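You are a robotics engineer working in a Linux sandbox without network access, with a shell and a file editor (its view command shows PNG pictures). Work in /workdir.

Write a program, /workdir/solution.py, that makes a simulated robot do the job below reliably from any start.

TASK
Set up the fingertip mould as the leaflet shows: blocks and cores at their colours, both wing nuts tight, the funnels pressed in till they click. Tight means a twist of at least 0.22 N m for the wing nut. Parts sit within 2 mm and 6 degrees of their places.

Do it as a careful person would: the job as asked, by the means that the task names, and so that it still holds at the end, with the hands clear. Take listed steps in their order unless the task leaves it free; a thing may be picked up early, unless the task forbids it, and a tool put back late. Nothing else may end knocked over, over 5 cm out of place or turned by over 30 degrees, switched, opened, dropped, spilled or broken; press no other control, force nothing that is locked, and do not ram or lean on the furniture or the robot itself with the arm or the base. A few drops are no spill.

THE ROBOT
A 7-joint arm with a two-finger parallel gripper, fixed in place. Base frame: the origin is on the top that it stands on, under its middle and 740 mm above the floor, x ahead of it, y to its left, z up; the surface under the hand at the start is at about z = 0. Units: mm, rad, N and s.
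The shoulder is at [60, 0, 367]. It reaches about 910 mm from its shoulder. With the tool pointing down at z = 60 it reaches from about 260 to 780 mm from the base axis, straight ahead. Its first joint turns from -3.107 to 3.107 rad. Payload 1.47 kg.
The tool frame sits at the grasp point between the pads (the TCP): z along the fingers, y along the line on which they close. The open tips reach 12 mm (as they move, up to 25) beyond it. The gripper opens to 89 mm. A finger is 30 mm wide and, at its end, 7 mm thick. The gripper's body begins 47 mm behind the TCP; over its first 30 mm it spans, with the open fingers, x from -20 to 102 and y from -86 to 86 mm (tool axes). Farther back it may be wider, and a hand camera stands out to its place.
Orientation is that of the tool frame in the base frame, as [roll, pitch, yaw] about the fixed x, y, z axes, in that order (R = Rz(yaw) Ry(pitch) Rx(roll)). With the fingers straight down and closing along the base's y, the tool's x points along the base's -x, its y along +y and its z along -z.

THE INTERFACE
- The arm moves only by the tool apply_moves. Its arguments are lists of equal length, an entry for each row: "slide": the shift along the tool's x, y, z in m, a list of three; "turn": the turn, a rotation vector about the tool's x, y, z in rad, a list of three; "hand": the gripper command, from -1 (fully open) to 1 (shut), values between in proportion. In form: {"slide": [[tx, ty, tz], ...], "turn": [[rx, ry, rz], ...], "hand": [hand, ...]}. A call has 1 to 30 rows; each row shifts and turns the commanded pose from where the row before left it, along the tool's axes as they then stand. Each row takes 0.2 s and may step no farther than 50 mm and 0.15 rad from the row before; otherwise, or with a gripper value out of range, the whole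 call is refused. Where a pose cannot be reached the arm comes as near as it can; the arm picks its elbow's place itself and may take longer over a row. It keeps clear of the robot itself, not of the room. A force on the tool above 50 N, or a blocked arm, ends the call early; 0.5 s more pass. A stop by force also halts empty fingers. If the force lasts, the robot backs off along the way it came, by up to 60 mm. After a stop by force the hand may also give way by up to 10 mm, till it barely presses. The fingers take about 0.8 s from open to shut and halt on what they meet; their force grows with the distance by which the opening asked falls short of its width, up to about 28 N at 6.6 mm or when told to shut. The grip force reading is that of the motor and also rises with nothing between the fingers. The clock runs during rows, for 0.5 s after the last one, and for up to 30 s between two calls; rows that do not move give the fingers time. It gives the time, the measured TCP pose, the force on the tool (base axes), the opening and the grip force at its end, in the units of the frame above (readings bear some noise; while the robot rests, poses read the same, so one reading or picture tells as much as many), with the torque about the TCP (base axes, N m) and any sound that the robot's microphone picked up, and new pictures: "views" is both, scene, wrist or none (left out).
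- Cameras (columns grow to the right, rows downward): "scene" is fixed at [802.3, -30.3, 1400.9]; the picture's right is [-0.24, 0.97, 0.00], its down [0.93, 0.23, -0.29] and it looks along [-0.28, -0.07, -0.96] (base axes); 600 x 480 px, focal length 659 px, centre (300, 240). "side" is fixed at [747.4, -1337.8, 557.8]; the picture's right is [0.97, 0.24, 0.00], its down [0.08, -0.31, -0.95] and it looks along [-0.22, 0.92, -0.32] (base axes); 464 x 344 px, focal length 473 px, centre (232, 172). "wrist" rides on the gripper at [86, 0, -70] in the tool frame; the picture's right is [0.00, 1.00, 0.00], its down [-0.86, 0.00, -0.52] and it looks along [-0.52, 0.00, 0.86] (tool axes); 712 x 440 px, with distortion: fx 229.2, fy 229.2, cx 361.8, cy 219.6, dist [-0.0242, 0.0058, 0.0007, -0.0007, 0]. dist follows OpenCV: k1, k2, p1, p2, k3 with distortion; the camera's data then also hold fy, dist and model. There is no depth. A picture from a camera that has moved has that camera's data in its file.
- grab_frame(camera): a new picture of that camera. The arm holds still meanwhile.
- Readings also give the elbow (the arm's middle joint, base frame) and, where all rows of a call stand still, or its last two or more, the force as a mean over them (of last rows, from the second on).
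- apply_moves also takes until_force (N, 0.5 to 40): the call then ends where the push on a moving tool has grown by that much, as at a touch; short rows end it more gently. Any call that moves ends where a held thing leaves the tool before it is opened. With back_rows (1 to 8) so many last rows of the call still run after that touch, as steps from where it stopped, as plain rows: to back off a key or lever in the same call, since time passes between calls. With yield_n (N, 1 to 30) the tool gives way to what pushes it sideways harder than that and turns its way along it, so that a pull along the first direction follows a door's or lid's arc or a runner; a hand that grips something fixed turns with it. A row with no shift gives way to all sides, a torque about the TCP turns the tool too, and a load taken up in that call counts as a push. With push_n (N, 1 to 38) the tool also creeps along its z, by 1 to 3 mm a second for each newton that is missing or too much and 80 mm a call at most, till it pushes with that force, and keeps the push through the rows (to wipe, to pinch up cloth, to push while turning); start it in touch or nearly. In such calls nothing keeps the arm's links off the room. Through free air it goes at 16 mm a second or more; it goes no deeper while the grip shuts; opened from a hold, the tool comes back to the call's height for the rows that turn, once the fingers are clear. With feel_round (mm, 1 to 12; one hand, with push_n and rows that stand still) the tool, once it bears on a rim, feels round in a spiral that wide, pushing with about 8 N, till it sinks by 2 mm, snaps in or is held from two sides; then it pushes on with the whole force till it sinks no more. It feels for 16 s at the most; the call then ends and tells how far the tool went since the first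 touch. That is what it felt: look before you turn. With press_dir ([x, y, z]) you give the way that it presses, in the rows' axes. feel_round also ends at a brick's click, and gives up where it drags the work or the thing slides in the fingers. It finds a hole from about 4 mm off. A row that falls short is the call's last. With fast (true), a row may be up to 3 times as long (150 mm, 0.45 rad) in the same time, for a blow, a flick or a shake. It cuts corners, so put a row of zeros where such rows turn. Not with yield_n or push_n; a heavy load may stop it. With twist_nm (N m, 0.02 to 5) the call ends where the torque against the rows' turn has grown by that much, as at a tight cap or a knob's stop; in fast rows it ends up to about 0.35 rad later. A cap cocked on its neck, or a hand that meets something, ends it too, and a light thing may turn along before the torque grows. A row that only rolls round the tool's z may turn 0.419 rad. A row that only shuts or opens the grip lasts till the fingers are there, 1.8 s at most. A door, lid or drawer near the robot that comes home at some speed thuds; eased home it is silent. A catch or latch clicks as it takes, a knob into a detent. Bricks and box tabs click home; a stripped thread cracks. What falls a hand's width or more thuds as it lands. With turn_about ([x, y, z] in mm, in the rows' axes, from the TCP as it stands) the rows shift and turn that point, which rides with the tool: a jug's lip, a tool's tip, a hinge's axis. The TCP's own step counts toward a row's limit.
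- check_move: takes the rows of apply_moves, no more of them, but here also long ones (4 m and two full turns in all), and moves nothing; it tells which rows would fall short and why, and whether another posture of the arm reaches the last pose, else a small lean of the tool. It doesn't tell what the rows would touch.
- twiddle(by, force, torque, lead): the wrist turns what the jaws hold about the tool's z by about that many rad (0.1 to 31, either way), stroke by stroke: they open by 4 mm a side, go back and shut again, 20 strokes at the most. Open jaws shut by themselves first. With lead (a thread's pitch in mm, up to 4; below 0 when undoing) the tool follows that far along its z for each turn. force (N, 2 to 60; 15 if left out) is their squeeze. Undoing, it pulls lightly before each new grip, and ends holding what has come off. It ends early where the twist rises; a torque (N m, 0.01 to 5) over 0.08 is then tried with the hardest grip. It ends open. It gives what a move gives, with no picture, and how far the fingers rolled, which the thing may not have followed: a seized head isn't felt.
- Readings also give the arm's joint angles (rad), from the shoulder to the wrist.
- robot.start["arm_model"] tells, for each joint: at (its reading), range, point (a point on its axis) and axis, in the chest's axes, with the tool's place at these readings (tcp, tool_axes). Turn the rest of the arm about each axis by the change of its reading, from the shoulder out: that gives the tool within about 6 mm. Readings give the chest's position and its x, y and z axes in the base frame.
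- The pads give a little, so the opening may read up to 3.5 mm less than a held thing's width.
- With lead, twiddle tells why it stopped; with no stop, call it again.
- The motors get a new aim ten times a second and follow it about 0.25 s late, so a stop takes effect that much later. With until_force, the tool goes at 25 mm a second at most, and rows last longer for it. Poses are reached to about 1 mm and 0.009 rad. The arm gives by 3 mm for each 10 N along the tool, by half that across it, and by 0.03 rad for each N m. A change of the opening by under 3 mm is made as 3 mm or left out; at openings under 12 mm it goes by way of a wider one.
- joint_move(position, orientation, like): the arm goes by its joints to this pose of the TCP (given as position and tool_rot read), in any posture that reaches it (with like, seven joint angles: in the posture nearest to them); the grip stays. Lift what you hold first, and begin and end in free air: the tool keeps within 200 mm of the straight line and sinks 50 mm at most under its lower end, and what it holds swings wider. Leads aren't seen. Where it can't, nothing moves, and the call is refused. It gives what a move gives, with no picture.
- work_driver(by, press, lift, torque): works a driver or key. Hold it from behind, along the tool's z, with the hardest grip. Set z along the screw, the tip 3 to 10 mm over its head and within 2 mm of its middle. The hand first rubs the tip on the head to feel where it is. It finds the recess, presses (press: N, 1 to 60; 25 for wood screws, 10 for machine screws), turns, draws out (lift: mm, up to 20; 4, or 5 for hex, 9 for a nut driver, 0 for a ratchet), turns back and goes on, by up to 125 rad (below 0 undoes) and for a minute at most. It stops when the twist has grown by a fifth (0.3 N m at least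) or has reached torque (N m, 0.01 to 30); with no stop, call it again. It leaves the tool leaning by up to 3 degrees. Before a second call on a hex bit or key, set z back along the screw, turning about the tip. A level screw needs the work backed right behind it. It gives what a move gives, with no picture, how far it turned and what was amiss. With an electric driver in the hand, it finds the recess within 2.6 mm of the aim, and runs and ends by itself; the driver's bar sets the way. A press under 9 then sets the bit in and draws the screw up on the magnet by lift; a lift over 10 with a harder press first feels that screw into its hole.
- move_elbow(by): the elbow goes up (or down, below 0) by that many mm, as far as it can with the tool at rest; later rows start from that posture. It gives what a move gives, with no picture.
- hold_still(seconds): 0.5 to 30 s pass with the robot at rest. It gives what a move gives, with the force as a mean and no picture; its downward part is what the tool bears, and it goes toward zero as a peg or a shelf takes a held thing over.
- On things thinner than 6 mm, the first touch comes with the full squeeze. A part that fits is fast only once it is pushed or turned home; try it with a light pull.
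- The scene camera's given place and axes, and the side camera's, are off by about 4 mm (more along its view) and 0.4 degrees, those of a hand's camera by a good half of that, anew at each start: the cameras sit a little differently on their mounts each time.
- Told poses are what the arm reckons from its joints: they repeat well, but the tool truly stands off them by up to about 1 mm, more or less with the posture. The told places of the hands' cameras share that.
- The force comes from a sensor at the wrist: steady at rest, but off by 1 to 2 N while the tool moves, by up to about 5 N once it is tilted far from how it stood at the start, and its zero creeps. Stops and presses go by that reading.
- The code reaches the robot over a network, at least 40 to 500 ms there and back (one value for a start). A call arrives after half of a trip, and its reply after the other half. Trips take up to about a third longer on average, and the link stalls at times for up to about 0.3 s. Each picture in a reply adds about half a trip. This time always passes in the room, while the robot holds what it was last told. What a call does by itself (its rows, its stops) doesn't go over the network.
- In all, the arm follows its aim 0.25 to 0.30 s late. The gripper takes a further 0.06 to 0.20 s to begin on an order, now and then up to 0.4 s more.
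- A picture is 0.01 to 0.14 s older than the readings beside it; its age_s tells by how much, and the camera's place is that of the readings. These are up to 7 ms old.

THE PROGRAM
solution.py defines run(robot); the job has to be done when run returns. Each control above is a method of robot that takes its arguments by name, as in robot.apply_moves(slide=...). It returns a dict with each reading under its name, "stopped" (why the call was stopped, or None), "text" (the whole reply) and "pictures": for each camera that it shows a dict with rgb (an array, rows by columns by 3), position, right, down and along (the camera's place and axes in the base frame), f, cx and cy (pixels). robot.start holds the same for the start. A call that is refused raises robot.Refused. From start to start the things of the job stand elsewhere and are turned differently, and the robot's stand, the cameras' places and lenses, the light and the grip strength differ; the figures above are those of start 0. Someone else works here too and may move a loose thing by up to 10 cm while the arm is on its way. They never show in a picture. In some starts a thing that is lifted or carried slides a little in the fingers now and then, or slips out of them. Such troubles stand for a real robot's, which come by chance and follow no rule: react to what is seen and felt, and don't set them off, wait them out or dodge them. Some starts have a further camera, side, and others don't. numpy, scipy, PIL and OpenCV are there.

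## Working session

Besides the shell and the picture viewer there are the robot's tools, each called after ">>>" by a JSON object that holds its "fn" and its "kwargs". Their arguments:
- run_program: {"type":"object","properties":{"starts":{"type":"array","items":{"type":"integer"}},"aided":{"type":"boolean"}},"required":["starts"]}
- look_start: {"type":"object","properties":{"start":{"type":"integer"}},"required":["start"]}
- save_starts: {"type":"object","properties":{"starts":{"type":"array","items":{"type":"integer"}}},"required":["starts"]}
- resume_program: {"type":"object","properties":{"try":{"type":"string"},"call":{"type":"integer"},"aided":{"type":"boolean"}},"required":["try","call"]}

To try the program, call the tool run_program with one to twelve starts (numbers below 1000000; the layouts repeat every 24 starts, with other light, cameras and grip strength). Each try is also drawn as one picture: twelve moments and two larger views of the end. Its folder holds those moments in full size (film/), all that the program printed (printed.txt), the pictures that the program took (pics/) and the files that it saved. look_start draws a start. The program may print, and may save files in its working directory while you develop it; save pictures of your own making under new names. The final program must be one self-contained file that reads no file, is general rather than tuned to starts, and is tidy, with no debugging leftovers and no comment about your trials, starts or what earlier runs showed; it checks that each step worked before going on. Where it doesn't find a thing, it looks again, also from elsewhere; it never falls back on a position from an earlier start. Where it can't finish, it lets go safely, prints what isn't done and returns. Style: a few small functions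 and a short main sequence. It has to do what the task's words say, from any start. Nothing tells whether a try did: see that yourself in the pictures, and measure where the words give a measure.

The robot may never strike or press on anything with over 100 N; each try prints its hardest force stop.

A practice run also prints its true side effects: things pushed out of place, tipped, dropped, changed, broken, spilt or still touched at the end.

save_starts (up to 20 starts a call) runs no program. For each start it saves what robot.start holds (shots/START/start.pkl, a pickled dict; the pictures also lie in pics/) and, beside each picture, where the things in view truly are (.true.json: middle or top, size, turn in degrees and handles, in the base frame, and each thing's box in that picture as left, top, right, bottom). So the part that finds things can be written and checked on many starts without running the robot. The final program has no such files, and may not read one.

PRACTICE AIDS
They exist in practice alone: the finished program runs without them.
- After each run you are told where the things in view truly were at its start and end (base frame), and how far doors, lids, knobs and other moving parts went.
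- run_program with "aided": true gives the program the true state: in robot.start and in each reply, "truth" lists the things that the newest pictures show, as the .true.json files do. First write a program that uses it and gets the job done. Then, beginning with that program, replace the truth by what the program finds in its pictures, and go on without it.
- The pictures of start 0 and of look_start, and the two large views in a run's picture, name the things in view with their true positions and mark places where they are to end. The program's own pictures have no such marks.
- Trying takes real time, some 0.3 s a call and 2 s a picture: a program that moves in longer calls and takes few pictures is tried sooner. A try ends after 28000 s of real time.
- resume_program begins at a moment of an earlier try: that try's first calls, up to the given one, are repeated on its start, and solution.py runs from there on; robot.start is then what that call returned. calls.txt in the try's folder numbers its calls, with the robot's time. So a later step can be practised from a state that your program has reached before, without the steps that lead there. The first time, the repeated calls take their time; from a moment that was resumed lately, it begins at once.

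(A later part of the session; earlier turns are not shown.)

```bash
cd /workdir/dev; cat src/6_* src/7_*
```

```text
# ------------------------------------------------------------------------------------- bench

def mould_guesses(view, count=4, cell=4.0):
    """Likely poses of the mould: where it and its two racks show grey against the table."""
    xs, ys = np.arange(-200, 1100, cell), np.arange(-950, 750, cell)
    spots = np.stack(np.meshgrid(xs, ys, [15.0]), -1)[:, :, 0]
    pixels = view.project(spots).astype(np.float32)
    plan = cv2.remap(view.masks["grey"] - view.masks["table"], pixels, None, cv2.INTER_LINEAR)
    half, guesses = int(400 / cell), []
    for yaw in np.arange(0, 360, 3) * DEG:
        template = np.zeros((2 * half + 1,) * 2, np.float32)
        for grow, value in ((28, -1), (0, 1)):
            for length, width, x, y, weight in ((280, 90, 0, 0, 0.6), (180, 26, -285, 20, 1.3), (160, 26, 275, 20, 1.3)):
                corners = carry(turn(Z * yaw), oblong(length + grow, width + grow, 0, x, y))[:, :2] / cell + half
                cv2.fillConvexPoly(template, np.round(corners * 16).astype(np.int32), value * (weight if value > 0 else 1), shift=4)
        _, score, _, (i, j) = cv2.minMaxLoc(cv2.filter2D(plan, -1, template, borderType=cv2.BORDER_CONSTANT))
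        guesses.append((score, shift(xs[i], ys[j]) @ turn(Z * yaw)))
    best = []
    for _, pose in sorted(guesses, key=lambda guess: -guess[0]):
        if all(norm(offset(pose, other) * [1, 1, 1, 0, 0, 200]) > 60 for other in best):
            best.append(pose)
    return best[:count]


class Bench:
    """What stands where, and the looking that finds it out."""

    def __init__(self, arm):
        self.arm = arm
        self.mould, self.board = Thing("mould", MOULD), Thing("leaflet", BOARD)
        self.frame = [Thing("stand", shape, np.eye(4), "any") for shape in (STAND, PEDESTAL, COLUMN, POLE)]
        self.fixtures, self.easel, self.labels = [], [], []
        self.blocks = [new_part(BLOCK_KINDS[colour], colour) for colour in COLOURS]
        self.cores = [new_part(CORE_KIND, colour) for colour in COLOURS]
        self.plate, self.bar = new_part(PLATE_KIND, "grey"), new_part(BAR_KIND, "black")
        self.nuts = [new_part(NUT_KIND, "yellow") for _ in STUDS]
        self.funnels = [new_part(FUNNEL_KIND, "cream") for _ in STATIONS]
        self.parts = [self.plate, self.bar, *self.blocks, *self.cores, *self.nuts, *self.funnels]

    def set_mould(self, pose):
        """Place the mould, and with it the racks and rests of its work station and the parts' homes on them."""
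        self.mould.pose = pose
        self.fixtures = [self.mould] + [Thing(name, shape, pose @ shift(x, y)) for name, shape, x, y in (
            ("core rack", CORE_RACK, -285, 20), ("funnel rack", FUNNEL_RACK, 275, 20),
            ("plate rests", PLATE_RESTS, -200, 115), ("bar rests", BAR_RESTS, 200, 115), ("bolts", MOULD_BOLTS, 0, 0))]
        for parts, rack, xs, z in zip((self.cores, self.funnels, [self.plate], [self.bar]), self.fixtures[1:],
                                      ((-62, 0, 62), (-58, 0, 58), (0,), (0,)), (4, 7, 12, 12)):
            for part in parts:
                part.homes = [rack.pose @ shift(x, 0, z) for x in xs]
        leaflets = [pose @ shift(x, 252) for x in (-90, 90)] if self.board.pose is None else [self.board.pose]
        self.easel = [Thing("leaflet", shape, at, "any") for at in leaflets for shape in (EASEL, BEHIND_EASEL)]

    def things(self, *but):
        return [thing for thing in self.frame + self.fixtures + self.labels + self.easel + self.parts
                if thing.pose is not None and thing not in but]

    def space(self, *but, **options):
        return Space(self.arm.kinematics, self.things(*but), **options)

    def peer(self, target, distance, earlier=(), lean=0.0, part=None):
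        """Take a picture of a place, or of the part there, from about that far and from another side than the earlier views."""
        arm, space, options = self.arm, self.space(), []
        aim = CAMERA + distance * np.array([-np.sin(14 * DEG), 0, np.cos(14 * DEG)])
        around, screens = target + ring(25, 5, corners=8), self.frame + self.easel
        if part:
            around, screens = part.cloud[::len(part.cloud) // 24], self.things(part)
        for yaw, tilt in product(np.arange(0, 360, 30) * DEG, np.array([-25, 0, 20, 40]) * DEG):
            tool = shift(*target) @ turn(Z * yaw) @ turn(Y * (PI + tilt)) @ shift(*-aim)
            postures, eye = arm.kinematics.postures(tool), carry(tool, CAMERA)
            if len(postures) and tool[2, 3] > 55:
                costs = arm.kinematics.strain(postures) + 0.25 * norm(postures - arm.joints)
                same_side = sum(max(0, 0.2 + unit(eye - target)[:2] @ unit(view.eye - target)[:2] * 2
                                    + tool[:3, 1] @ view.pose[:3, 0] / 2) for view in earlier)
                hidden = np.any([thing.hides(around, eye) for thing in screens], 0).mean()
                options.append((costs.min() + 3 * same_side + 3 * abs(tilt - lean) + 15 * hidden, postures[costs.argmin()]))
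        for _, joints in sorted(options, key=lambda option: option[0]):
            if space.room(joints, FULL_WIDTH) > 25 and arm.travel(joints, space):
                return arm.look()
        raise Trouble("there is no way to look at the table")

    def find_mould(self):
        """Find the mould from above, confirm it with the hand's camera, and calibrate that camera on it."""
        arm = self.arm
        for aside in (0.0, 0.9, -1.8, 0.9):
            if aside:
                arm.swing(arm.joints + aside * np.eye(7)[0])
            for guess in mould_guesses(arm.overview(), 2):
                self.set_mould(guess)
                views = [self.peer(self.mould.middle * [1, 1, 0], 340)]
                self.mould.pose = mould_guesses(views[0], 1)[0]
                if fit(self.mould, views, [8, 8, 4, 0.005, 0.005, 0.04]) > 0.4:
                    self.set_mould(self.mould.pose)
                    return views
        raise Trouble("the mould was not found")

    def calibrate(self, views):
        """Fit the mould's pose and the hand camera's true place on its mount to these views."""
        self.mould.pose = shift(*self.mould.pose[:2, 3]) @ turn(Z * heading(self.mould.pose[:3, 0]))
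        for reaches in ((18, 8, 4, 3), (2, 1.5, 1.5)):
            fit(self.mould, views, [5, 5, 0, 0, 0, 0.02], reaches=reaches,
                camera_spread=np.array([3, 3, 4, 0.005, 0.005, 0.005]))
        self.set_mould(self.mould.pose)

    def survey(self, views):
        """Look at the mould from near, and at both ends of the work station from two sides."""
        for x, lean in ((-70, 20), (70, -25), (70, 20), (-70, -25)):
            views.append(self.peer(carry(self.mould.pose, X * x), 240, views[-2:], lean * DEG))
        self.calibrate(views)
        for x in (-300, 300):
            views.append(self.peer(carry(self.mould.pose, [x, -40, 0]), 340))
            views.append(self.peer(carry(self.mould.pose, [x, -40, 0]), 340, views[-1:]))
        self.calibrate(views)
        return views

    def read_labels(self, views):
        """Which colour each station of the mould has."""
        self.labels = []
        for x in STATIONS:
            spots = carry(self.mould.pose, box(x + np.array([-9, 0, 9]), [-39.5], [8]))
            votes = {colour: sum(sample(view.masks[colour], view.project(spots)[None])[0] @ view.sees(spots, [self.mould])
                                 for view in views) for colour in COLOURS}
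            self.labels.append(Thing("label", LABEL, self.mould.pose @ shift(x), max(votes, key=votes.get)))
        if len({label.colour for label in self.labels}) < len(COLOURS):
            raise Trouble("the colours on the mould could not be read")

    def find_leaflet(self, views):
        boards = [Thing("leaflet", BOARD, self.mould.pose @ shift(x, 267), "grey") for x in range(-96, 97, 12)]
        shares = [fit(board, views, [8, 10, 1, 0.001, 0.001, 0.05], self.frame, (10, 6, 4, 3, 2)) for board in boards]
        if max(shares) > 0.68:
            self.board = boards[np.argmax(shares)]
            self.set_mould(self.mould.pose)

    def take_stock(self, views, parts):
        """Find in the views those of the parts whose places are not known."""
        spots = carry(self.mould.pose, level_grid((0, 0), 620, 380, 4))
        for part in parts:
            if part.pose is None:
                part.pose = locate(part, views, self.things(), spots)

    def confirm(self, part, views, spread=(5, 5, 1.5, 0.02, 0.02, 0.08)):
        """Refine a part's pose from the views if they show it about there; tell whether they do."""
        there = part.at(part.pose)
        if views and fit(there, views, spread, self.things(part)) > 0.45:
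            part.pose = there.pose
            return True
        return False

    def look_over(self, place, distance, part=None):
        """Pictures of a place from two sides and from above."""
        views = [self.peer(place, distance, (), -25 * DEG, part)]
        views += [self.peer(place, distance, views, -25 * DEG, part)]
        return views + [self.peer(place, distance, (), 20 * DEG, part)]

    def search(self, *parts):
        """Look all over the table till these parts are found."""
        for x, y in ((0, -60), (300, -120), (-300, -120), (-300, 90), (0, 90), (300, 90), (500, 0), (-500, 0), (0, -250)):
            if all(part.pose is not None for part in parts):
                return
            place = carry(self.mould.pose, [x, y, 0])
            views = self.look_over(place, 300)
            self.take_stock(views, parts)
            for part in parts:
                if part.pose is None:
                    part.pose = locate(part, views, self.things(), level_grid(place, 200, 200, 4), anyhow=True)

    def inspect(self, part):
        """Find out from near how a part and its neighbours lie."""
        for _ in range(4):
            self.search(part)
            if part.pose is None:
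                raise Trouble("it was not found")
            place = np.append(part.middle[:2], np.clip(part.middle[2] - 25, 0, 50))
            views, spots = self.look_over(place, 170 + part.shape.radius, part), level_grid(place, 200, 200, 4)
            part.pose = locate(part, views, self.things(part), spots, anyhow=True)
            if part.pose is not None and norm((part.middle - place)[:2]) < 45:
                break
        else:
            raise Trouble("it could not be made out")
        for other in self.neighbours(part, 110):
            if not self.confirm(other, views, (1.5, 1.5, 0.5, 0.02, 0.02, 0.04)):
                found = locate(other, views, self.things(other), spots)
                other.pose = other.pose if found is None else found

    def neighbours(self, part, distance):
        """The loose parts within that distance of a part, the nearest first."""
        gaps = {other: cKDTree(part.cloud).query(other.cloud)[0].min()
                for other in self.parts if other is not part and not other.placed and other.pose is not None}
        return sorted((other for other in gaps if gaps[other] < distance), key=gaps.get)
# ---------------------------------------------------------------------------------- planning

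SIDESTEPS, DEPTHS = np.arange(-12, 12.1, 2), np.arange(-12, 27, 0.5)
APPROACH, MOST_LEAN = 60.0, 64 * DEG


@dataclass(eq=False)
class Goal:
    """Where a part is to be let go, and how far above that it first meets its seat."""
    pose: np.ndarray
    depth: float = 9.0
    cost: float = 0.0


@dataclass
class Seat:
    """A part's place on a support, how far above it the part begins to engage, and whether any heading will do."""
    support: Thing
    place: np.ndarray
    depth: float
    round: bool = False

    def goals(self, part):
        return [Goal(shift(z=drop) @ pose, self.depth - drop, 0.2 * drop) for drop in part.kind.drops
                for pose in around(self.support.pose @ self.place, 12 if self.round else part.kind.turns)]

    def nearest(self, part):
        """The part's right pose that is most like its present one."""
        poses = around(self.support.pose @ self.place, 180 if self.round else part.kind.turns)
        return max(poses, key=lambda pose: np.sum(pose[:3, :3] * part.pose[:3, :3]))

    def holds(self, part):
        right = part.at(self.nearest(part))
        return norm(part.middle - right.middle) < 1.8 and norm(offset(part.pose, right.pose)[3:]) < min(5 * DEG, 3 / part.shape.radius)


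@dataclass
class Plan:
    """One way to take a part to a goal; grasp is the tool's pose in the part's frame."""
    cost: float
    grasp: np.ndarray
    width: float
    opening: float
    release: float
    goal: Goal


def grips(part):
    """Frames in the part from which fingers may close on it: on a pinch's patch, leaning about its axis."""
    for pinch, side, angle in product(part.kind.pinches, (1, -1), np.arange(0, 360, 7.5) * DEG):
        frame = shift(*pinch.patch.mean(0))
        frame[:3, :3] = np.column_stack([np.cross(side * pinch.axis, -pinch.up), side * pinch.axis, -pinch.up])
        yield pinch, frame @ turn(Y * angle)


def lean_cost(tool):
    """Upright is best for the hand; leaning, it does best with the camera on top and the fingers level."""
    lean = np.arccos(np.clip(-tool[2, 2], -1, 1))
    if lean > MOST_LEAN or abs(tool[2, 1]) > 0.55:
        return np.inf
    return 0.3 * lean + 0.8 * lean ** 2 + 0.6 * min(0, tool[2, 0]) ** 2 + 4 * tool[2, 1] ** 2


def repeat_cost(tool, tried):
    """What has been tried at the same spot has failed, or the part would not be there any more."""
    return 2 * sum(norm(tool[:3, 3] - other[:3, 3]) < 40 and np.sum(tool[:3, :3] * other[:3, :3]) > 2.9 for other in tried)


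def hold_costs(pinch, frame):
    """How poorly the pads cover the patch, for each sidestep and depth of the fingers."""
    x, _, z = carry(inverse(frame), pinch.patch).T

    def cover(edge):
        return ((15 - abs(x - SIDESTEPS[:, None])) / edge).clip(0, 1) @ ((DEPTHS[:, None] - z) / edge).clip(0, 1).T / len(x)

    firm, centred = np.minimum(cover(4.5) / pinch.enough, 1), np.minimum(cover(11) / pinch.enough, 1.3)
    return np.where(firm > 0.3, 6 * (1 - firm) + 1.3 - centred + 0.002 * SIDESTEPS[:, None] ** 2 + 0.005 * DEPTHS, np.inf)


def swept_boxes(width, opening, inner_margin=1.3):
    """The room that the hand needs as it closes, with safety margins, measured from its fingertips."""
    boxes = hand_boxes(opening)
    boxes[:8, 1, 2] += fingertip(width) - fingertip(opening)
    boxes += np.array([1.3, 1.3, 2, 2, 3, 3, 4, 4, 6, 6, 6])[:, None, None] * [[-1], [1]] - Z * fingertip(width)
    boxes[0:6:2, 0, 1], boxes[1:6:2, 1, 1] = width / 2 - inner_margin, inner_margin - width / 2
    return boxes


def free_depths(points, frame, boxes, table=True):
    """For each sidestep and depth, whether the boxes can come in along the frame's z without meeting a point."""
    local, limit = carry(inverse(frame), points), np.full(len(SIDESTEPS), np.inf)
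    if table:
        limit = (Space.heights(frame, boxes).min() + SIDESTEPS * frame[2, 0] - 0.3) / -frame[2, 2]
    for low, high in boxes:
        x, _, z = local[((local > low + [SIDESTEPS[0], 0, -APPROACH]) & (local < high + [SIDESTEPS[-1], 0, DEPTHS[-1]])).all(1)].T
        x = x - SIDESTEPS[:, None]
        limit = np.minimum(limit, np.where((x > low[0]) & (x < high[0]), z - high[2], np.inf).min(1, initial=np.inf))
    return DEPTHS <= limit[:, None]


def opening_costs(space, frame, width, margins):
    """For each sidestep and depth, the cost of the widest of these finger margins that is free, and that opening."""
    points = space.near(frame[:3, 3], 270)
    costs, openings = np.full((2, len(SIDESTEPS), len(DEPTHS)), np.inf)
    for margin, cost in margins:
        free = free_depths(points, frame, swept_boxes(width, width + 2 * margin)) & (cost < costs)
        costs[free], openings[free] = cost, width + 2 * margin
    return costs, openings


def pick_path(tool):
    return [tool, tool @ shift(z=-APPROACH)]


def place_path(tool, depth):
    return [tool, tool @ shift(z=-APPROACH), shift(z=depth + 16) @ tool]


def plan_transfer(part, goals, space):
    """The best way to take the part to one of the goals without a regrasp, or None."""
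    takes = [(lean_cost(part.pose @ frame) + pinch.cost + repeat_cost(part.pose @ frame, part.tried), pinch, frame)
             for pinch, frame in grips(part)]
    options = [(cost + lean_cost(goal.pose @ frame) + goal.cost, index, pinch, frame, goal)
               for index, (cost, pinch, frame) in enumerate(takes) if cost < np.inf for goal in goals]
    picks, best, least = {}, None, 16.0
    for cost, index, pinch, frame, goal in sorted(options, key=lambda option: option[0]):
        if cost > least:
            break
        if index not in picks:
            costs, openings = opening_costs(space, part.pose @ frame, pinch.width, ((8, 0), (5, 0.4), (2.5, 1.5)))
            costs[~free_depths(part.shape.cloud, frame, swept_boxes(pinch.width, pinch.width + 16, -0.5), False)] = np.inf
            costs += hold_costs(pinch, frame)
            strain = space.posture(pick_path(part.pose @ frame @ shift(z=-12)))[0] if costs.min() < np.inf else np.inf
            picks[index] = costs, openings, strain
        costs, openings, strain = picks[index]
        if cost + costs.min() + strain > least:
            continue
        if cost + costs.min() + strain + space.posture([goal.pose @ frame @ shift(z=-12)])[0] > least:
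            continue
        release_costs, releases = opening_costs(space, goal.pose @ frame, pinch.width, ((5, 0), (2.5, 0.6)))
        costs = costs + release_costs
        i, j = np.unravel_index(costs.argmin(), costs.shape)
        grasp = frame @ shift(SIDESTEPS[i], 0, DEPTHS[j] - fingertip(pinch.width))
        cost += costs[i, j]
        if cost + strain < least + 1:
            cost += space.posture(pick_path(part.pose @ grasp))[0] + space.posture(place_path(goal.pose @ grasp, goal.depth))[0]
            if cost < least:
                best, least = Plan(cost, grasp, pinch.width, openings[i, j], releases[i, j], goal), cost
    return best


def around(pose, count):
    """The pose in so many headings about its own z."""
    return [pose @ turn(Z * 2 * PI * k / count) for k in range(count)]


def crowding(part, spots, space):
    """How poor these spots of the table are for taking a part from, and how much room it would have there."""
    spots = spots * [1, 1, 0]
    room = cKDTree(space.points[space.points[:, 2] < 150] * [1, 1, 0]).query(spots)[0] - part.shape.radius
    reach = norm(spots - space.kinematics.shoulder * [1, 1, 0])
    return np.maximum(0, 1 - room / 90) ** 2 * 5 + ((reach - 430) / 130) ** 2, room


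def staging_goals(part, stages, space, mould):
    """Poses on open spots of the table from which the part is easier to take: upright, or with its top to the robot."""
    spots = carry(mould.pose, box(np.arange(-400, 401, 20), np.arange(-250, -79, 20), [0])) * [1, 1, 0]
    costs, room = crowding(part, spots, space)
    costs = np.where(room > 15, costs + norm(spots - part.middle) / 900, np.inf)
    goals = []
    for _ in range(2):
        spot = spots[costs.argmin()]
        inward = unit((space.kinematics.shoulder - spot) * [1, 1, 0])
        for (tilt, cost), yaw, drop in product(stages.items(), np.arange(0, 360, 30) * DEG, (0, 5)):
            pose = shift(*spot) @ turn(Z * yaw) @ shift(z=drop) @ resting(part.shape, (*tilt, 1, 0))[0]
            goals += [Goal(same, cost=costs.min() + cost + 0.25 * drop + (1 - pose[:3, 2] @ inward if max(tilt) > 45 else 0))
                      for same in around(pose, min(2, part.kind.turns))]
        costs[norm(spots - spot) < 150] = np.inf
    return [goal for goal in goals if goal.cost < np.inf]


def plan_drag(part, space):
    """For a part that cannot be gripped: the path on which the shut fingertips draw it into the open, or None."""
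    cloud = part.cloud
    top = cloud[np.argmax(cloud[:, 2] - 0.05 * norm(cloud - part.middle))]
    ways = [way for way in ring(35, 0, corners=16)
            if min(space.tree.query(cloud + share * way)[0].min() for share in (0.15, 0.3, 0.6, 1)) > min(3, space.tree.query(cloud)[0].min())]
    tips, options = box((-15, 15), (-7, 7), [fingertip(0)]), []
    for way in sorted(ways, key=lambda way: crowding(part, top + way, space)[0])[:3]:
        for yaw, lean, roll in product(np.arange(0, 360, 30) * DEG, np.array([0, 15, 30, 45, 55]) * DEG, (0, PI / 2, PI, -PI / 2)):
            tool = turn(Z * yaw) @ turn(Y * (PI + lean)) @ turn(Z * roll)
            corners = carry(tool, tips)
            tool = shift(*top - corners[corners[:, 2] < corners[:, 2].min() + 1].mean(0)) @ tool
            path = [shift(*way + 10 * Z) @ tool @ shift(z=-APPROACH), shift(*way) @ tool, tool, shift(z=10) @ tool @ shift(z=-APPROACH)]
            if all(space.hand_room(pose, 0) > 4 for pose in path):
                options.append((lean + space.posture(path)[0] + crowding(part, top + way, space)[0], path))
    cost, path = min(options, key=lambda option: option[0], default=(np.inf, None))
    return path if cost < np.inf else None


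def way_out(space, tool, width):
    """Poses that lift the hand and its load: straight up or, from under something, with a step to the side."""
    def cost(path):
        steps = np.vstack([np.linspace(a, b, 4)[1:] for a, b in zip([np.zeros(3)] + path, path)])
        squeeze = sum(max(0, min(6, step[2] / 3) - space.hand_room(shift(*step) @ tool, width)) for step in steps)
        return squeeze + norm(path[1] - path[0]) / 10 + (100 if len(space.kinematics.postures(shift(*path[-1]) @ tool)) == 0 else 0)

    sides = [np.zeros(3)] + [side for length in (20, 40, 65) for side in ring(length, 0, corners=8)]
    paths = [[Z * up, Z * up + side, Z * 45 + side] for side in sides for up in (24, 12, 3)]
    best = paths[0] if cost(paths[0]) < 2 else min(paths, key=cost)
    return [shift(*step) @ tool for step in (best if best[1][:2].any() else best[2:])]
```

```bash
cd /workdir/dev; cat src/8_* src/9_*
```

```text
# ------------------------------------------------------------------------------------ skills

def distance(part, pose, other):
    """How far the part's corners lie apart in two poses, at most."""
    return norm(carry(pose, part.shape.corners) - carry(other, part.shape.corners)).max()


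class Hand:
    """Picking parts up and putting them down.

    held is the pose of the part in the tool's frame, and sighted the pose that suits its picture there best;
    a slide in the fingers is told by how the latter changes. origin is where the part was taken from.
    """

    def __init__(self, arm, bench):
        self.arm, self.bench = arm, bench
        self.part = self.held = self.sighted = self.origin = self.plan = None
        self.engaged, self.opening = False, FULL_WIDTH

    def space(self, **options):
        return self.bench.space(self.part, load=self.part and self.part.at(self.held), **options)

    def reach(self, path):
        """Bring the tool to the last pose of a path, in a posture that suits all of it."""
        space = self.space()
        _, joints = space.posture(path, self.arm.joints)
        if joints is None or not self.arm.travel(joints, space):
            raise Trouble("there is no free way for the arm")

    def come_to(self, tools, opening):
        """Bring the fingers, that far open, before the handiest of these poses; return that pose."""
        space = self.space()
        tool = min(tools, key=lambda tool: space.posture(pick_path(tool), self.arm.joints)[0])
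        self.arm.open_to(opening)
        self.reach(pick_path(tool))
        self.engaged, self.opening = True, opening
        return tool

    def choose(self, part, goals, *gone, limit=9.0):
        """The plan that takes the part to a goal or, if that costs over the limit, to where it can be taken better."""
        space = self.bench.space(part, *gone)
        plan = plan_transfer(part, goals, space)
        for stages in part.kind.stages:
            if plan is None or plan.cost > limit:
                staged = plan_transfer(part, staging_goals(part, stages, space, self.bench.mould), space)
                if staged:
                    return staged if plan is None or staged.cost < plan.cost else plan
        return plan

    def take(self, part, goals, limit):
        """Get the part into the fingers for one of the goals, or else one step nearer to that; tell if it is held."""
        self.plan = self.choose(part, goals, limit=limit)
        if self.plan is None:
            self.make_room(part)
        elif self.approach(part):
            self.pick(part)
            if self.plan.goal in goals:
                return True
            self.set_down()
        return False

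    def make_room(self, part):
        """Put aside a neighbour that is in the way of the fingers, or else draw the part into the open."""
        for other in self.bench.neighbours(part, 45):
            if other.shape.radius < 100 and self.choose(part, [], other) and self.choose(other, []):
                self.bench.inspect(other)
                self.plan = self.choose(other, [])
                if self.plan and self.approach(other):
                    self.pick(other)
                    self.set_down()
                return
        self.drag(part)

    def drag(self, part):
        """Draw a part over the table with the shut fingertips lightly on its top."""
        arm, path = self.arm, plan_drag(part, self.bench.space(part))
        if path is None:
            raise Trouble("there is no way to take it")
        arm.open_to(0)
        self.reach(path)
        self.lower(path[2], 10, -3, 3.0)
        arm.move(shift(z=arm.pose[2, 3] - 1.2 - arm.aim[2, 3]) @ arm.aim)
        arm.move(shift(*(path[1] - path[2])[:2, 3]) @ arm.aim, step=3, until_force=15)
        arm.move(shift(z=12) @ arm.aim)
        arm.move(arm.aim @ shift(z=-APPROACH))

    def approach(self, part):
        """Bring the open fingers before the part; tell whether a look from there shows it still in its place."""
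        part.tried += (part.pose @ self.plan.grasp,)
        self.come_to(part.tried[-1:], self.plan.opening)
        before = part.pose
        seen = self.bench.confirm(part, [self.arm.look()], (3, 3, 0.4, 0.01, 0.01, 0.05))
        lay_flat(part, self.bench.things(part))
        self.engaged = seen and distance(part, before, part.pose) < 3
        return self.engaged

    def pick(self, part):
        arm, tool = self.arm, part.pose @ self.plan.grasp
        arm.move(tool @ shift(z=-40))
        if arm.move(tool, step=8, until_force=6) and norm(offset(arm.pose, tool)[:3]) > 2.5:
            raise Trouble("the fingers met something beside it")
        arm.open_to(0)
        if not -4.5 < arm.width - self.plan.width < 2:
            raise Trouble("the fingers missed it")
        self.part, self.origin, self.held, arm.load_width = part, part.pose, inverse(self.plan.grasp), arm.width
        self.sighted = self.held
        self.check_hold((0.7, 0.2, 0.7, 0.005, 0.02, 0.005))
        for pose in way_out(self.space(height=part.cloud[:, 2].max()), arm.aim, arm.width):
            if arm.move(pose, step=10, until_force=20):
                raise Trouble("it is caught")

    def check_hold(self, leeway=(0.15, 0.15, 0.15, 0.001, 0.001, 0.001)):
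        """Look whether the part has moved in the fingers by more than the leeway, and return that view."""
        arm, view = self.arm, self.arm.look()
        frame = arm.pose @ shift(z=fingertip(arm.width) - 8)
        colour, others = None if self.part.colour == "cream" else self.part.colour, self.bench.things(self.part)
        still, slid = (Thing("load", self.part.shape, arm.pose @ self.sighted, colour) for _ in range(2))
        if (fit(still, [view], leeway, others, (3, 2, 1.5), frame) + 0.12
                < fit(slid, [view], [2, 0.2, 4, 0.01, 0.1, 0.01], others, (14, 6, 4, 3, 2, 1.5), frame)):
            self.held, still = inverse(arm.pose) @ slid.pose @ inverse(self.sighted) @ self.held, slid
        self.sighted = inverse(arm.pose) @ still.pose
        return view

    def hover(self, support=None):
        """Bring the part above its goal and line it up by sight; return the tool's pose for the goal."""
        goal = self.plan.goal
        self.reach(place_path(goal.pose @ inverse(self.held), goal.depth))
        view, pose = self.check_hold(), goal.pose
        if support:
            seen = support.at(support.pose)
            if fit(seen, [view], [1, 1, 0.4, 0.001, 0.001, 0.002], self.bench.things(support), (4, 3, 2, 1.5)) > 0.4:
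                pose = seen.pose @ inverse(support.pose) @ pose
        return pose @ inverse(self.held)

    def lower(self, tool, start, end=-2.5, force=6.0):
        """Go gently down between two heights above a pose, till something is felt; tell the height reached."""
        self.arm.move(shift(z=start) @ tool, step=6, until_force=force + 4)
        if not self.arm.reply["stopped"]:
            self.arm.move(shift(z=end) @ tool, step=1.5, until_force=force)
        return self.arm.pose[2, 3] - tool[2, 3]

    def set_down(self):
        """Put the part down at the plan's goal, on the open table."""
        self.lower(self.hover(), 6, force=4.0)
        self.let_go()

    def let_go(self):
        self.withdraw(self.plan.release)

    def withdraw(self, width):
        """Open the fingers that far and draw them back."""
        arm = self.arm
        if self.part:
            self.part.pose, self.part = arm.pose @ self.held, None
        arm.open_to(width)
        self.engaged = False
        arm.move(arm.aim @ shift(z=-APPROACH), step=15)

    def recover(self):
        """After a trouble: put back what is still held, and get the empty hand clear."""
        arm = self.arm
        if arm.load_width:
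            self.plan.goal = Goal(self.origin, 30)
            arm.move(shift(z=45) @ arm.aim, step=10, until_force=20)
            self.set_down()
        elif self.engaged:
            self.withdraw(self.opening)
# --------------------------------------------------------------------------------------- job

BAR_TOP, NUT_START, NUT_GRIP, NUT_OPENING, PITCH = 74.0, 81.3, 103.0, 51.0, 1.25
SNUG, TIGHT = 0.15, 0.36
FUNNEL_TOP, PRESS = 102.0, 42.0


class Job:
    """The steps of the leaflet."""

    def __init__(self, robot):
        self.arm = Arm(robot)
        self.bench = Bench(self.arm)
        self.hand = Hand(self.arm, self.bench)

    def look_round(self):
        """Find the mould, its colours, the leaflet and all parts."""
        bench = self.bench
        views = bench.survey(bench.find_mould())
        bench.read_labels(views)
        bench.find_leaflet(views)
        bench.take_stock(views, bench.parts)
        bench.search(*bench.parts)

    def station(self, part):
        """Where along the mould the part's colour is marked."""
        return STATIONS[[label.colour for label in self.bench.labels].index(part.colour)]

    def persist(self, step, part, *details):
        """Repeat a step with a part till it tells that it is done."""
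        for self.attempt in range(12):
            try:
                self.hand.recover()
                if step(part, *details):
                    return
            except Trouble as trouble:
                print(f"{part.name}: {trouble}")
        raise Trouble(f"gave up on the {part.name}")

    def thread(self, support):
        """Bring the held part into the mouth of its seat; return the tool's pose for the goal."""
        arm, hand, depth = self.arm, self.hand, self.hand.plan.goal.depth
        for _ in range(3):
            tool = hand.hover(support)
            arm.move(shift(z=depth + 8) @ tool)
            if hand.lower(tool, depth + 3, depth - 5) > depth - 3.5:
                arm.stay(3, push_n=9, feel_round=3, press_dir=(-Z @ arm.aim[:3, :3]).tolist())
                arm.aim = arm.pose
            if arm.pose[2, 3] - tool[2, 3] < depth - 3.5:
                return shift(z=tool[2, 3] - arm.aim[2, 3]) @ arm.aim
            arm.move(shift(z=12) @ arm.aim)
        raise Trouble("it did not go in")

    def put(self, part, seat):
        """Work towards having a part in its seat; tell whether it is seen to sit there."""
        arm, bench, hand = self.arm, self.bench, self.hand
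        bench.inspect(part)
        if not seat.holds(part):
            if not hand.take(part, seat.goals(part), 9 + 2 * self.attempt):
                return False
            tool = self.thread(seat.support)
            hand.lower(tool, min(4, arm.pose[2, 3] - tool[2, 3]), 0, 8.0)
            hand.let_go()
            seated = part.at(seat.nearest(part))
            if fit(seated, [arm.look()], (1, 1, 0.8, 0.01, 0.01, 0.05), bench.things(part)) < 0.55 or not seat.holds(seated):
                return False
            part.pose = seated.pose
        part.pose, part.placed = seat.nearest(part), True
        return True

    def astride(self, nut):
        """The two poses of the tool in which the fingers stand beside the wings of a nut on its stud."""
        place = shift(*nut.pose[:2, 3], self.bench.mould.pose[2, 3] + NUT_GRIP)
        return around(place @ turn(Z * heading(nut.pose[:3, 0])) @ turn(Y * PI), 2)

    def clearance(self, nut):
        """How high a nut stands above the bar."""
        return nut.pose[2, 3] - self.bench.mould.pose[2, 3] - BAR_TOP

    def stroke(self, nut, angle, step, torque):
        """Take a new grip on the nut and turn it by up to that angle; tell how far it went and if it met the torque."""
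        arm = self.arm
        arm.open_to(NUT_OPENING)
        arm.move(min(self.astride(nut), key=lambda tool: norm(offset(arm.aim, tool))))
        if arm.joints[6] > 1.2 and arm.roll(-PI, 0.4, 0.2):
            raise Trouble("the fingers caught on its wings")
        arm.open_to(0)
        if not 13 < arm.width < 24:
            raise Trouble("the fingers missed it")
        start = heading(arm.pose[:3, 0])
        stopped = arm.roll(min(angle, 2.0 - arm.joints[6], 30 * step - 0.01, 4), step, torque)
        turned = (start - heading(arm.pose[:3, 0]) + 1) % (2 * PI) - 1
        nut.pose = nut.pose @ turn(-Z * turned) @ shift(z=-turned * PITCH / (2 * PI))
        if stopped and "torque" not in stopped:
            raise Trouble(f"the hand was stopped ({stopped})")
        return turned, bool(stopped)

    def screw(self, nut, torque):
        """Run a nut down to the bar and, with a torque, on till it bears that; tell whether it is seen down there."""
        arm, bench, hand = self.arm, self.bench, self.hand
        hand.come_to(self.astride(nut), NUT_OPENING)
        bench.confirm(nut, [arm.look()], (0.02, 0.02, 0.02, 0.001, 0.001, 0.2))
        if arm.move(min(self.astride(nut), key=lambda tool: norm(offset(arm.aim, tool))), step=10, until_force=8):
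            raise Trouble("the fingers met something beside it")
        firm = False
        while self.clearance(nut) > 0.2 and not firm:
            _, firm = self.stroke(nut, (self.clearance(nut) - 0.17) * 2 * PI / PITCH, 0.3, 0.3)
        for _ in range(8 if torque else 0):
            turned, firm = self.stroke(nut, PI, 0.06, torque)
            firm = firm and turned < 0.15
            if firm:
                break
        hand.withdraw(NUT_OPENING)
        seen = nut.at(nut.pose)
        if fit(seen, [arm.look()], (0.2, 0.2, 4, 0.002, 0.002, 0.03), bench.things(nut)) > 0.45 and self.clearance(seen) > 1.6:
            nut.pose = shift(z=self.clearance(seen) - self.clearance(nut) - 0.5) @ nut.pose
            return False
        return firm or not torque

    def press(self, funnel, snaps):
        """Press on a funnel with the shut fingers till it clicks; snaps is the count of clicks before it was put in."""
        arm = self.arm
        if arm.snaps == snaps:
            top = shift(*funnel.pose[:2, 3], self.bench.mould.pose[2, 3] + FUNNEL_TOP + fingertip(0))
            tool = self.hand.come_to(around(top @ turn(Z * (heading(self.bench.mould.pose[:3, 0]) + self.attempt)) @ turn(Y * PI), 4), 0)
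            self.hand.lower(tool, 10, -3, 3.0)
            while arm.snaps == snaps and norm(arm.force) < PRESS and arm.pose[2, 3] > tool[2, 3] - 4 and arm.aim[2, 3] > tool[2, 3] - 20:
                arm.move(shift(z=-1.5 if norm(arm.force) < 30 else -0.8) @ arm.aim)
            self.hand.withdraw(0)
        return arm.snaps > snaps

    def set_blocks(self):
        for block in self.bench.blocks:
            self.persist(self.put, block, Seat(self.bench.mould, shift(self.station(block), 0, 8), 16))

    def lay_plate(self):
        self.persist(self.put, self.bench.plate, Seat(self.bench.mould, shift(z=44), 44))

    def hang_cores(self):
        for core in self.bench.cores:
            self.persist(self.put, core, Seat(self.bench.plate, shift(self.station(core), STUD_Y, -22), 30))

    def lay_bar(self):
        self.persist(self.put, self.bench.bar, Seat(self.bench.mould, shift(0, STUD_Y, 64), 24))

    def fit_nuts(self):
        """The bar rocks on the cores, so both nuts go down to it before either is tightened."""
        first, second = self.bench.nuts
        for nut, x in zip(self.bench.nuts, STUDS):
            self.persist(self.put, nut, Seat(self.bench.mould, shift(x, STUD_Y, NUT_START), STUD_TOP - NUT_START, True))
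        for nut, torque in ((first, 0), (second, SNUG), (first, TIGHT), (second, TIGHT)):
            self.persist(self.screw, nut, torque)

    def fit_funnels(self):
        for funnel, x in zip(self.bench.funnels, STATIONS):
            snaps = self.arm.snaps
            self.persist(self.put, funnel, Seat(self.bench.plate, shift(x, FUNNEL_Y, 1.8), 6.2, True))
            self.persist(self.press, funnel, snaps)

    def stand_clear(self):
        """Put down what is still held, and take the hand up and away from the mould."""
        for _ in range(3):
            try:
                self.hand.recover()
                self.arm.move(shift(z=max(0, 230 - self.arm.pose[2, 3])) @ self.arm.aim, until_force=10)
                return
            except Trouble as trouble:
                print(trouble)


def run(robot):
    job = Job(robot)
    steps = [job.look_round, job.set_blocks, job.lay_plate, job.hang_cores, job.lay_bar, job.fit_nuts, job.fit_funnels]
    try:
        while steps:
            steps[0]()
            steps.pop(0)
        print("The mould is set up.")
    except Trouble as trouble:
        print(f"Stopped: {trouble}. Not done:", ", ".join(step.__name__.replace("_", " ") for step in steps))
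    job.stand_clear()
```

```bash
cd /workdir/dev; cat trace.py e6.py lg.sh off.py sub.py; ls; ls ../runs | tail -20
```

```text
import pickle as _pk, time as _time
_LOG=open('calls.log','w')
def note(*a): print('  #',*a,file=_LOG,flush=True)
class Trace:
    "dev only: logs every call"
    def __init__(s, robot):
        s.r=robot; s.start=robot.start; s.Refused=robot.Refused; s.n=0; s.q=robot.start['joint angles']; Trace.last=s; s.pk=open('replies.pkl','wb'); _pk.dump(('start',{},robot.start),s.pk)
    def __getattr__(s,name):
        f=getattr(s.r,name)
        def call(**kw):
            s.n+=1; short={k:v for k,v in kw.items() if k not in('slide','turn','hand','position','orientation','like','camera','views')}
            if 'slide' in kw:
                short.update(n=len(kw['slide']),d=(np.sum(kw['slide'],0)*1000).round(1).tolist(),h=round(kw['hand'][-1],2))
                t=np.sum(kw['turn'],0).round(3)
                if abs(t).max()>.004: short['t']=t.tolist()
            short=' '.join(f'{k}={np.round(v,2).tolist()}' for k,v in short.items()).replace(', ',',')
            try: r=f(**kw)
            except Exception as e:
                print(s.n,name,short,'REFUSED',e,np.round(kw.get('like',0),2),'from',s.q,file=_LOG,flush=True); raise
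            skip=('clock','position','tool_rot','force:','wrist_torque','grip_width','grasp_force','joint angles','elbow','chest','joints allow','taken')
            extra=[l for l in r['text'].split('\n') if not l.startswith(skip)]
            print(s.n,name[:5],short,'->',*[str(r[k]).replace(' ','') for k in('position','force','wrist_torque','grip_width') if k in r],extra if extra else '',file=_LOG,flush=True)
            _pk.dump((name,kw,r),s.pk); s.pk.flush(); Trace.last=s; s.q=r.get('joint angles',s.q)
            return r
        return call
np.set_printoptions(precision=2,suppress=True,linewidth=170)
_fit=fit; _FITS=open('fits.pkl','wb'); _QUIET=[0]
def fit(thing,views,spread,others=(),reaches=(8,4,3,2,1.5),frame=None,**kw):
    p0=thing.pose; m0=thing.middle; q=_fit(thing,views,spread,others,reaches,frame,**kw)
    if not _QUIET[0] and thing.name!='leaflet':
        R=np.eye(3) if frame is None else frame[:3,:3]
        note('fit',thing.name,round(q,2),(thing.middle-m0)@R,offset(p0,thing.pose)[3:]@R/DEG)
        _pk.dump((Trace.last.n,thing.name,p0,thing.pose,q),_FITS); _FITS.flush()
    return q
_locate=locate
def locate(part,*a,**k):
    _QUIET[0]=1; r=_locate(part,*a,**k); _QUIET[0]=0
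    note('locate',part.name,None if r is None else (part.at(r).middle,round(np.degrees(np.arccos(np.clip(r[2,2],-1,1)))))); return r
_plan=plan_transfer
def plan_transfer(part,goals,*a,**k):
    t=_time.time(); p=_plan(part,goals,*a,**k); ang=lambda t: round(np.degrees(np.arccos(min(1,-t[2,2])))*(1 if t[2,0]>0 else -1))
    note('plan',part.name,len(goals),p and f'cost {p.cost:.1f} w{p.width} open{p.opening} rel{p.release} lean {ang(part.pose@p.grasp)},{ang(p.goal.pose@p.grasp)} tcp{p.grasp[:3,3]}',f'{_time.time()-t:.1f}s'); return p
def dump(b,name='state.pkl'):
    _pk.dump(dict(mould=b.mould.pose,board=b.board.pose,fix=b.arm.mount,parts=[(p.pose,p.placed) for p in b.parts],labels=[l.colour for l in b.labels],call=Trace.last.n,hand=b.arm.hand),open(name,'wb'))
def load(b,path):
    c=_pk.load(open(path,'rb')); b.board.pose=c['board']; b.set_mould(c['mould']); b.arm.mount[:]=c['fix']; b.arm.hand=c['hand']
    b.labels=[Thing('label',LABEL,b.mould.pose@shift(x),k) for x,k in zip(STATIONS,c['labels'])]
    for p,(q,pl) in zip(b.parts,c['parts']): p.pose,p.placed=q,pl
_run=run; _persist=Job.persist; _T0=_time.time(); _K=[0]
def persist(self,step,part,*a):
    _K[0]+=1; dump(self.bench,f's{_K[0]}.pkl'); note('=====',_K[0],step.__name__,part.name); n0=Trace.last.n
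    _persist(self,step,part,*a)
    if self.attempt: note('attempts',self.attempt+1)
Job.persist=persist
_init=Trouble.__init__
def _tr(self,msg): note('TROUBLE',msg); _init(self,msg)
Trouble.__init__=_tr
def run(robot):
    _run(Trace(robot)); print('calls',Trace.last.n,'time',round(_time.time()-_T0),'cpu',round(_time.process_time()))
#!/bin/bash
# lg.sh run : condensed call log
cat $(ls -d /workdir/runs/$1* | head -1)/calls.log | sed 's/the commanded pose.*//; s/d=.0.0,0.0,0.0. //; s/.mean force[^]]*\].//; s/stopped in row/stop/; s/the force on the tool changed by as much as was asked//; s/the torque grew by the amount asked//; s/apply //; s/\.0,/,/g; s/\.0\]/]/g; s/array//' | sed "s/'stops so far[^']*',\? \?//" | cut -c1-190
"offline helpers"
import pickle, glob, numpy as np, cv2, sys
sys.path.insert(0,'/workdir/dev')
from sol import *
import vis, truth
np.set_printoptions(precision=3,suppress=True,linewidth=160)
def rdir(run): return sorted(glob.glob(f'/workdir/runs/{run}*'),key=len)[0]
def replies(run):
    f=open(rdir(run)+'/replies.pkl','rb'); out=[]
    while True:
        try: out.append(pickle.load(f))
        except EOFError: break
    for l in open(f.name.replace('replies.pkl','calls.log')):
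        if 'REFUSED' in l: out.insert(int(l.split()[0]),('refused',{},{}))
    return out
def pose_of(r):
    p=shift(*r['position']); p[:3,:3]=Rotation.from_euler('xyz',r['tool_rot']).as_matrix(); return p
def hand_thing(pose,width):
    boxes = hand_boxes(width)[:-2]
    return Thing("hand", Shape([box(*(limits + [[-1], [1]]).T) for limits in boxes], spacing=99), pose)
def wviews(run,fix=None):
    V=[]; last=None; R=replies(run)
    if fix is None: fix=inverse(pose_of(R[0][2]))@camera_pose(R[0][2]['pictures']['wrist'])
    for i,(n,kw,r) in enumerate(R):
        if 'position' in r: last=r
        if n!='start' and 'wrist' in r.get('pictures',{}):
            v=View(r['pictures']['wrist'],pose_of(last),fix,[hand_thing(pose_of(last),last['grip_width'])]); v.call=i; v.tool=pose_of(last); v.truth=r.get('truth'); v.width=last['grip_width']; V.append(v)
    return V
def draw(view,things,z=2,crop=None,others=None,gain=1.0):
    im=cv2.resize(np.clip(view.rgb*gain,0,255).astype(np.uint8),None,fx=z,fy=z,interpolation=cv2.INTER_CUBIC)
    for t in things:
        if t.pose is None: continue
        _,px,_,c=outline(view,t,[o for o in (things if others is None else others) if o is not t and o.pose is not None])
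        for p in px: cv2.circle(im,(int(round((p[0]+.5)*z*16-8)),int(round((p[1]+.5)*z*16-8))),10 if z>2 else 6,(255,0,255),-1,shift=4)
    if crop is not None:
        c=view.project(np.array(crop[0],float)); h=crop[1]
        im=cv2.getRectSubPix(im,(int(2*h*z),int(2*h*z)),(float(c[0]*z),float(c[1]*z)))
    return im
def survey(s):
    c=pickle.load(open('/workdir/dev/cals.pkl','rb'))[s]; V=wviews(c['run'],c['fix']); b=Bench(None); b.set_mould(c['mould']); return b,V
def maskim(v):
    im=np.full(v.rgb.shape,110,np.uint8)
    for k,c in dict(table=(150,130,90),grey=(0,160,120),white=(255,255,255),black=(0,0,0),red=(255,0,0),yellow=(255,255,0),blue=(0,0,255)).items():
        if k in v.masks: im[v.masks[k]>0]=c
    return im
def closeups(run):
    c=pickle.load(open(rdir(run)+'/cal.pkl','rb')); V=wviews(run,c['fix']); b=Bench(None); b.set_mould(c['mould'])
    for p,q in zip(b.parts,c['parts']): p.pose=q
    return b,{i:[V[k] for k in ks] for i,ks in c['idx'].items()}
def zoom(view,things,P,half=45,z=4,gain=1.0):
    c=np.round(view.project(np.array(P,float)))-half
    im=cv2.warpAffine(np.clip(view.rgb*gain,0,255).astype(np.uint8),np.array([[1/z,0,c[0]],[0,1/z,c[1]]]),(2*half*z,2*half*z),flags=cv2.INTER_CUBIC|cv2.WARP_INVERSE_MAP)
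    for t in things:
        for p in (outline(view,t,[o for o in things if o is not t])[1]-c)*z: cv2.circle(im,(int(p[0]*16),int(p[1]*16)),12,(0,255,0) if t.colour=='red' else (255,0,255),-1,cv2.LINE_AA,shift=4)
    return im
def fits(run):
    f=open(rdir(run)+'/fits.pkl','rb'); out=[]
    while True:
        try: out.append(pickle.load(f))
        except EOFError: return out
def state(run,name): return pickle.load(open(rdir(run)+f'/{name}.pkl','rb'))

def bench_at(run,k):
    c=state(run,f's{k}'); b=Bench(None); b.board.pose=c['board']; b.set_mould(c['mould'])
    b.labels=[Thing('label',LABEL,b.mould.pose@shift(x),k) for x,k in zip(STATIONS,c['labels'])]
    for p,(q,pl) in zip(b.parts,c['parts']): p.pose,p.placed=q,pl
    return b,c
def inspections(run):
    "step number, part name, last call before, logged middle"
    import re
    k=0; last=0; out=[]
    for l in open(rdir(run)+'/calls.log'):
        if '=====' in l: k=int(l.split()[2]); name=' '.join(l.split()[4:])
        elif l[0].isdigit(): last=int(l.split()[0])
        elif k and 'locate '+name in l and (not out or out[-1][2]!=last):
            m=re.search(r'\[(.*)\]',l); out.append((k,name,last,m and np.array(eval(m.group(1)))))
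    return out

class Lazy(View):
    "view whose masks are made on demand"
    def __init__(self,picture,carrier,mount,width):
        self.pic,self.carrier,self.mount,self.width=picture,carrier,mount,width
        self.focal = np.array([picture["f"], picture.get("fy", picture["f"])]); self.centre = np.array([picture["cx"], picture["cy"]]) - 0.5
        self.distortion = np.asarray(picture.get("dist", np.zeros(5)), float); self.size=np.array(picture['rgb'].shape[1::-1]); self.hand=[]
    def full(self):
        v=View(self.pic,self.carrier,self.mount,[hand_thing(self.carrier,self.width)]); v.call,v.truth,v.tool,v.width=self.call,self.truth,self.carrier,self.width; return v
def lviews(run,fix):
    V=[]
    for i,(n,kw,r) in enumerate(replies(run)):
        if n!='start' and 'wrist' in r.get('pictures',{}):
            v=Lazy(r['pictures']['wrist'],pose_of(r),fix,r['grip_width']); v.call=i; v.truth=r.get('truth'); V.append(v)
    return V
def sub(path,old,new):
    s=open(path).read(); assert s.count(old)==1,(path,old,s.count(old)); open(path,'w').write(s.replace(old,new))
def between(path,a,b):
    s=open(path).read(); i=s.index(a); return s[i:s.index(b,i)]
P1.pkl
build.sh
bundle.py
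cals.pkl
e1.py
e2.py
e3.py
e4.py
e5.py
e6.py
e7.py
e8.py
found.pkl
lg.sh
lib0.py
lst.py
m1.py
m2.py
m3.py
m4.py
meas.py
montage.py
n1.py
n2.py
n3.py
n4.py
n5.py
n6.py
n7.py
n8.py
off.py
sol.py
src
sub.py
t1.py
t2.py
t3.py
t5.py
t6.py
t7.py
t8.py
t9.py
t_col.py
t_m.py
trace.py
truth.py
vis.py
031_start0
031_start16
031_start20
031_start8
032_start0
032_start1
032_start12
032_start16
032_start2
032_start20
032_start4
032_start9
033_start1
033_start2
033_start20
033_start9
034_start20
035_start20
036_start20
037_start20
```

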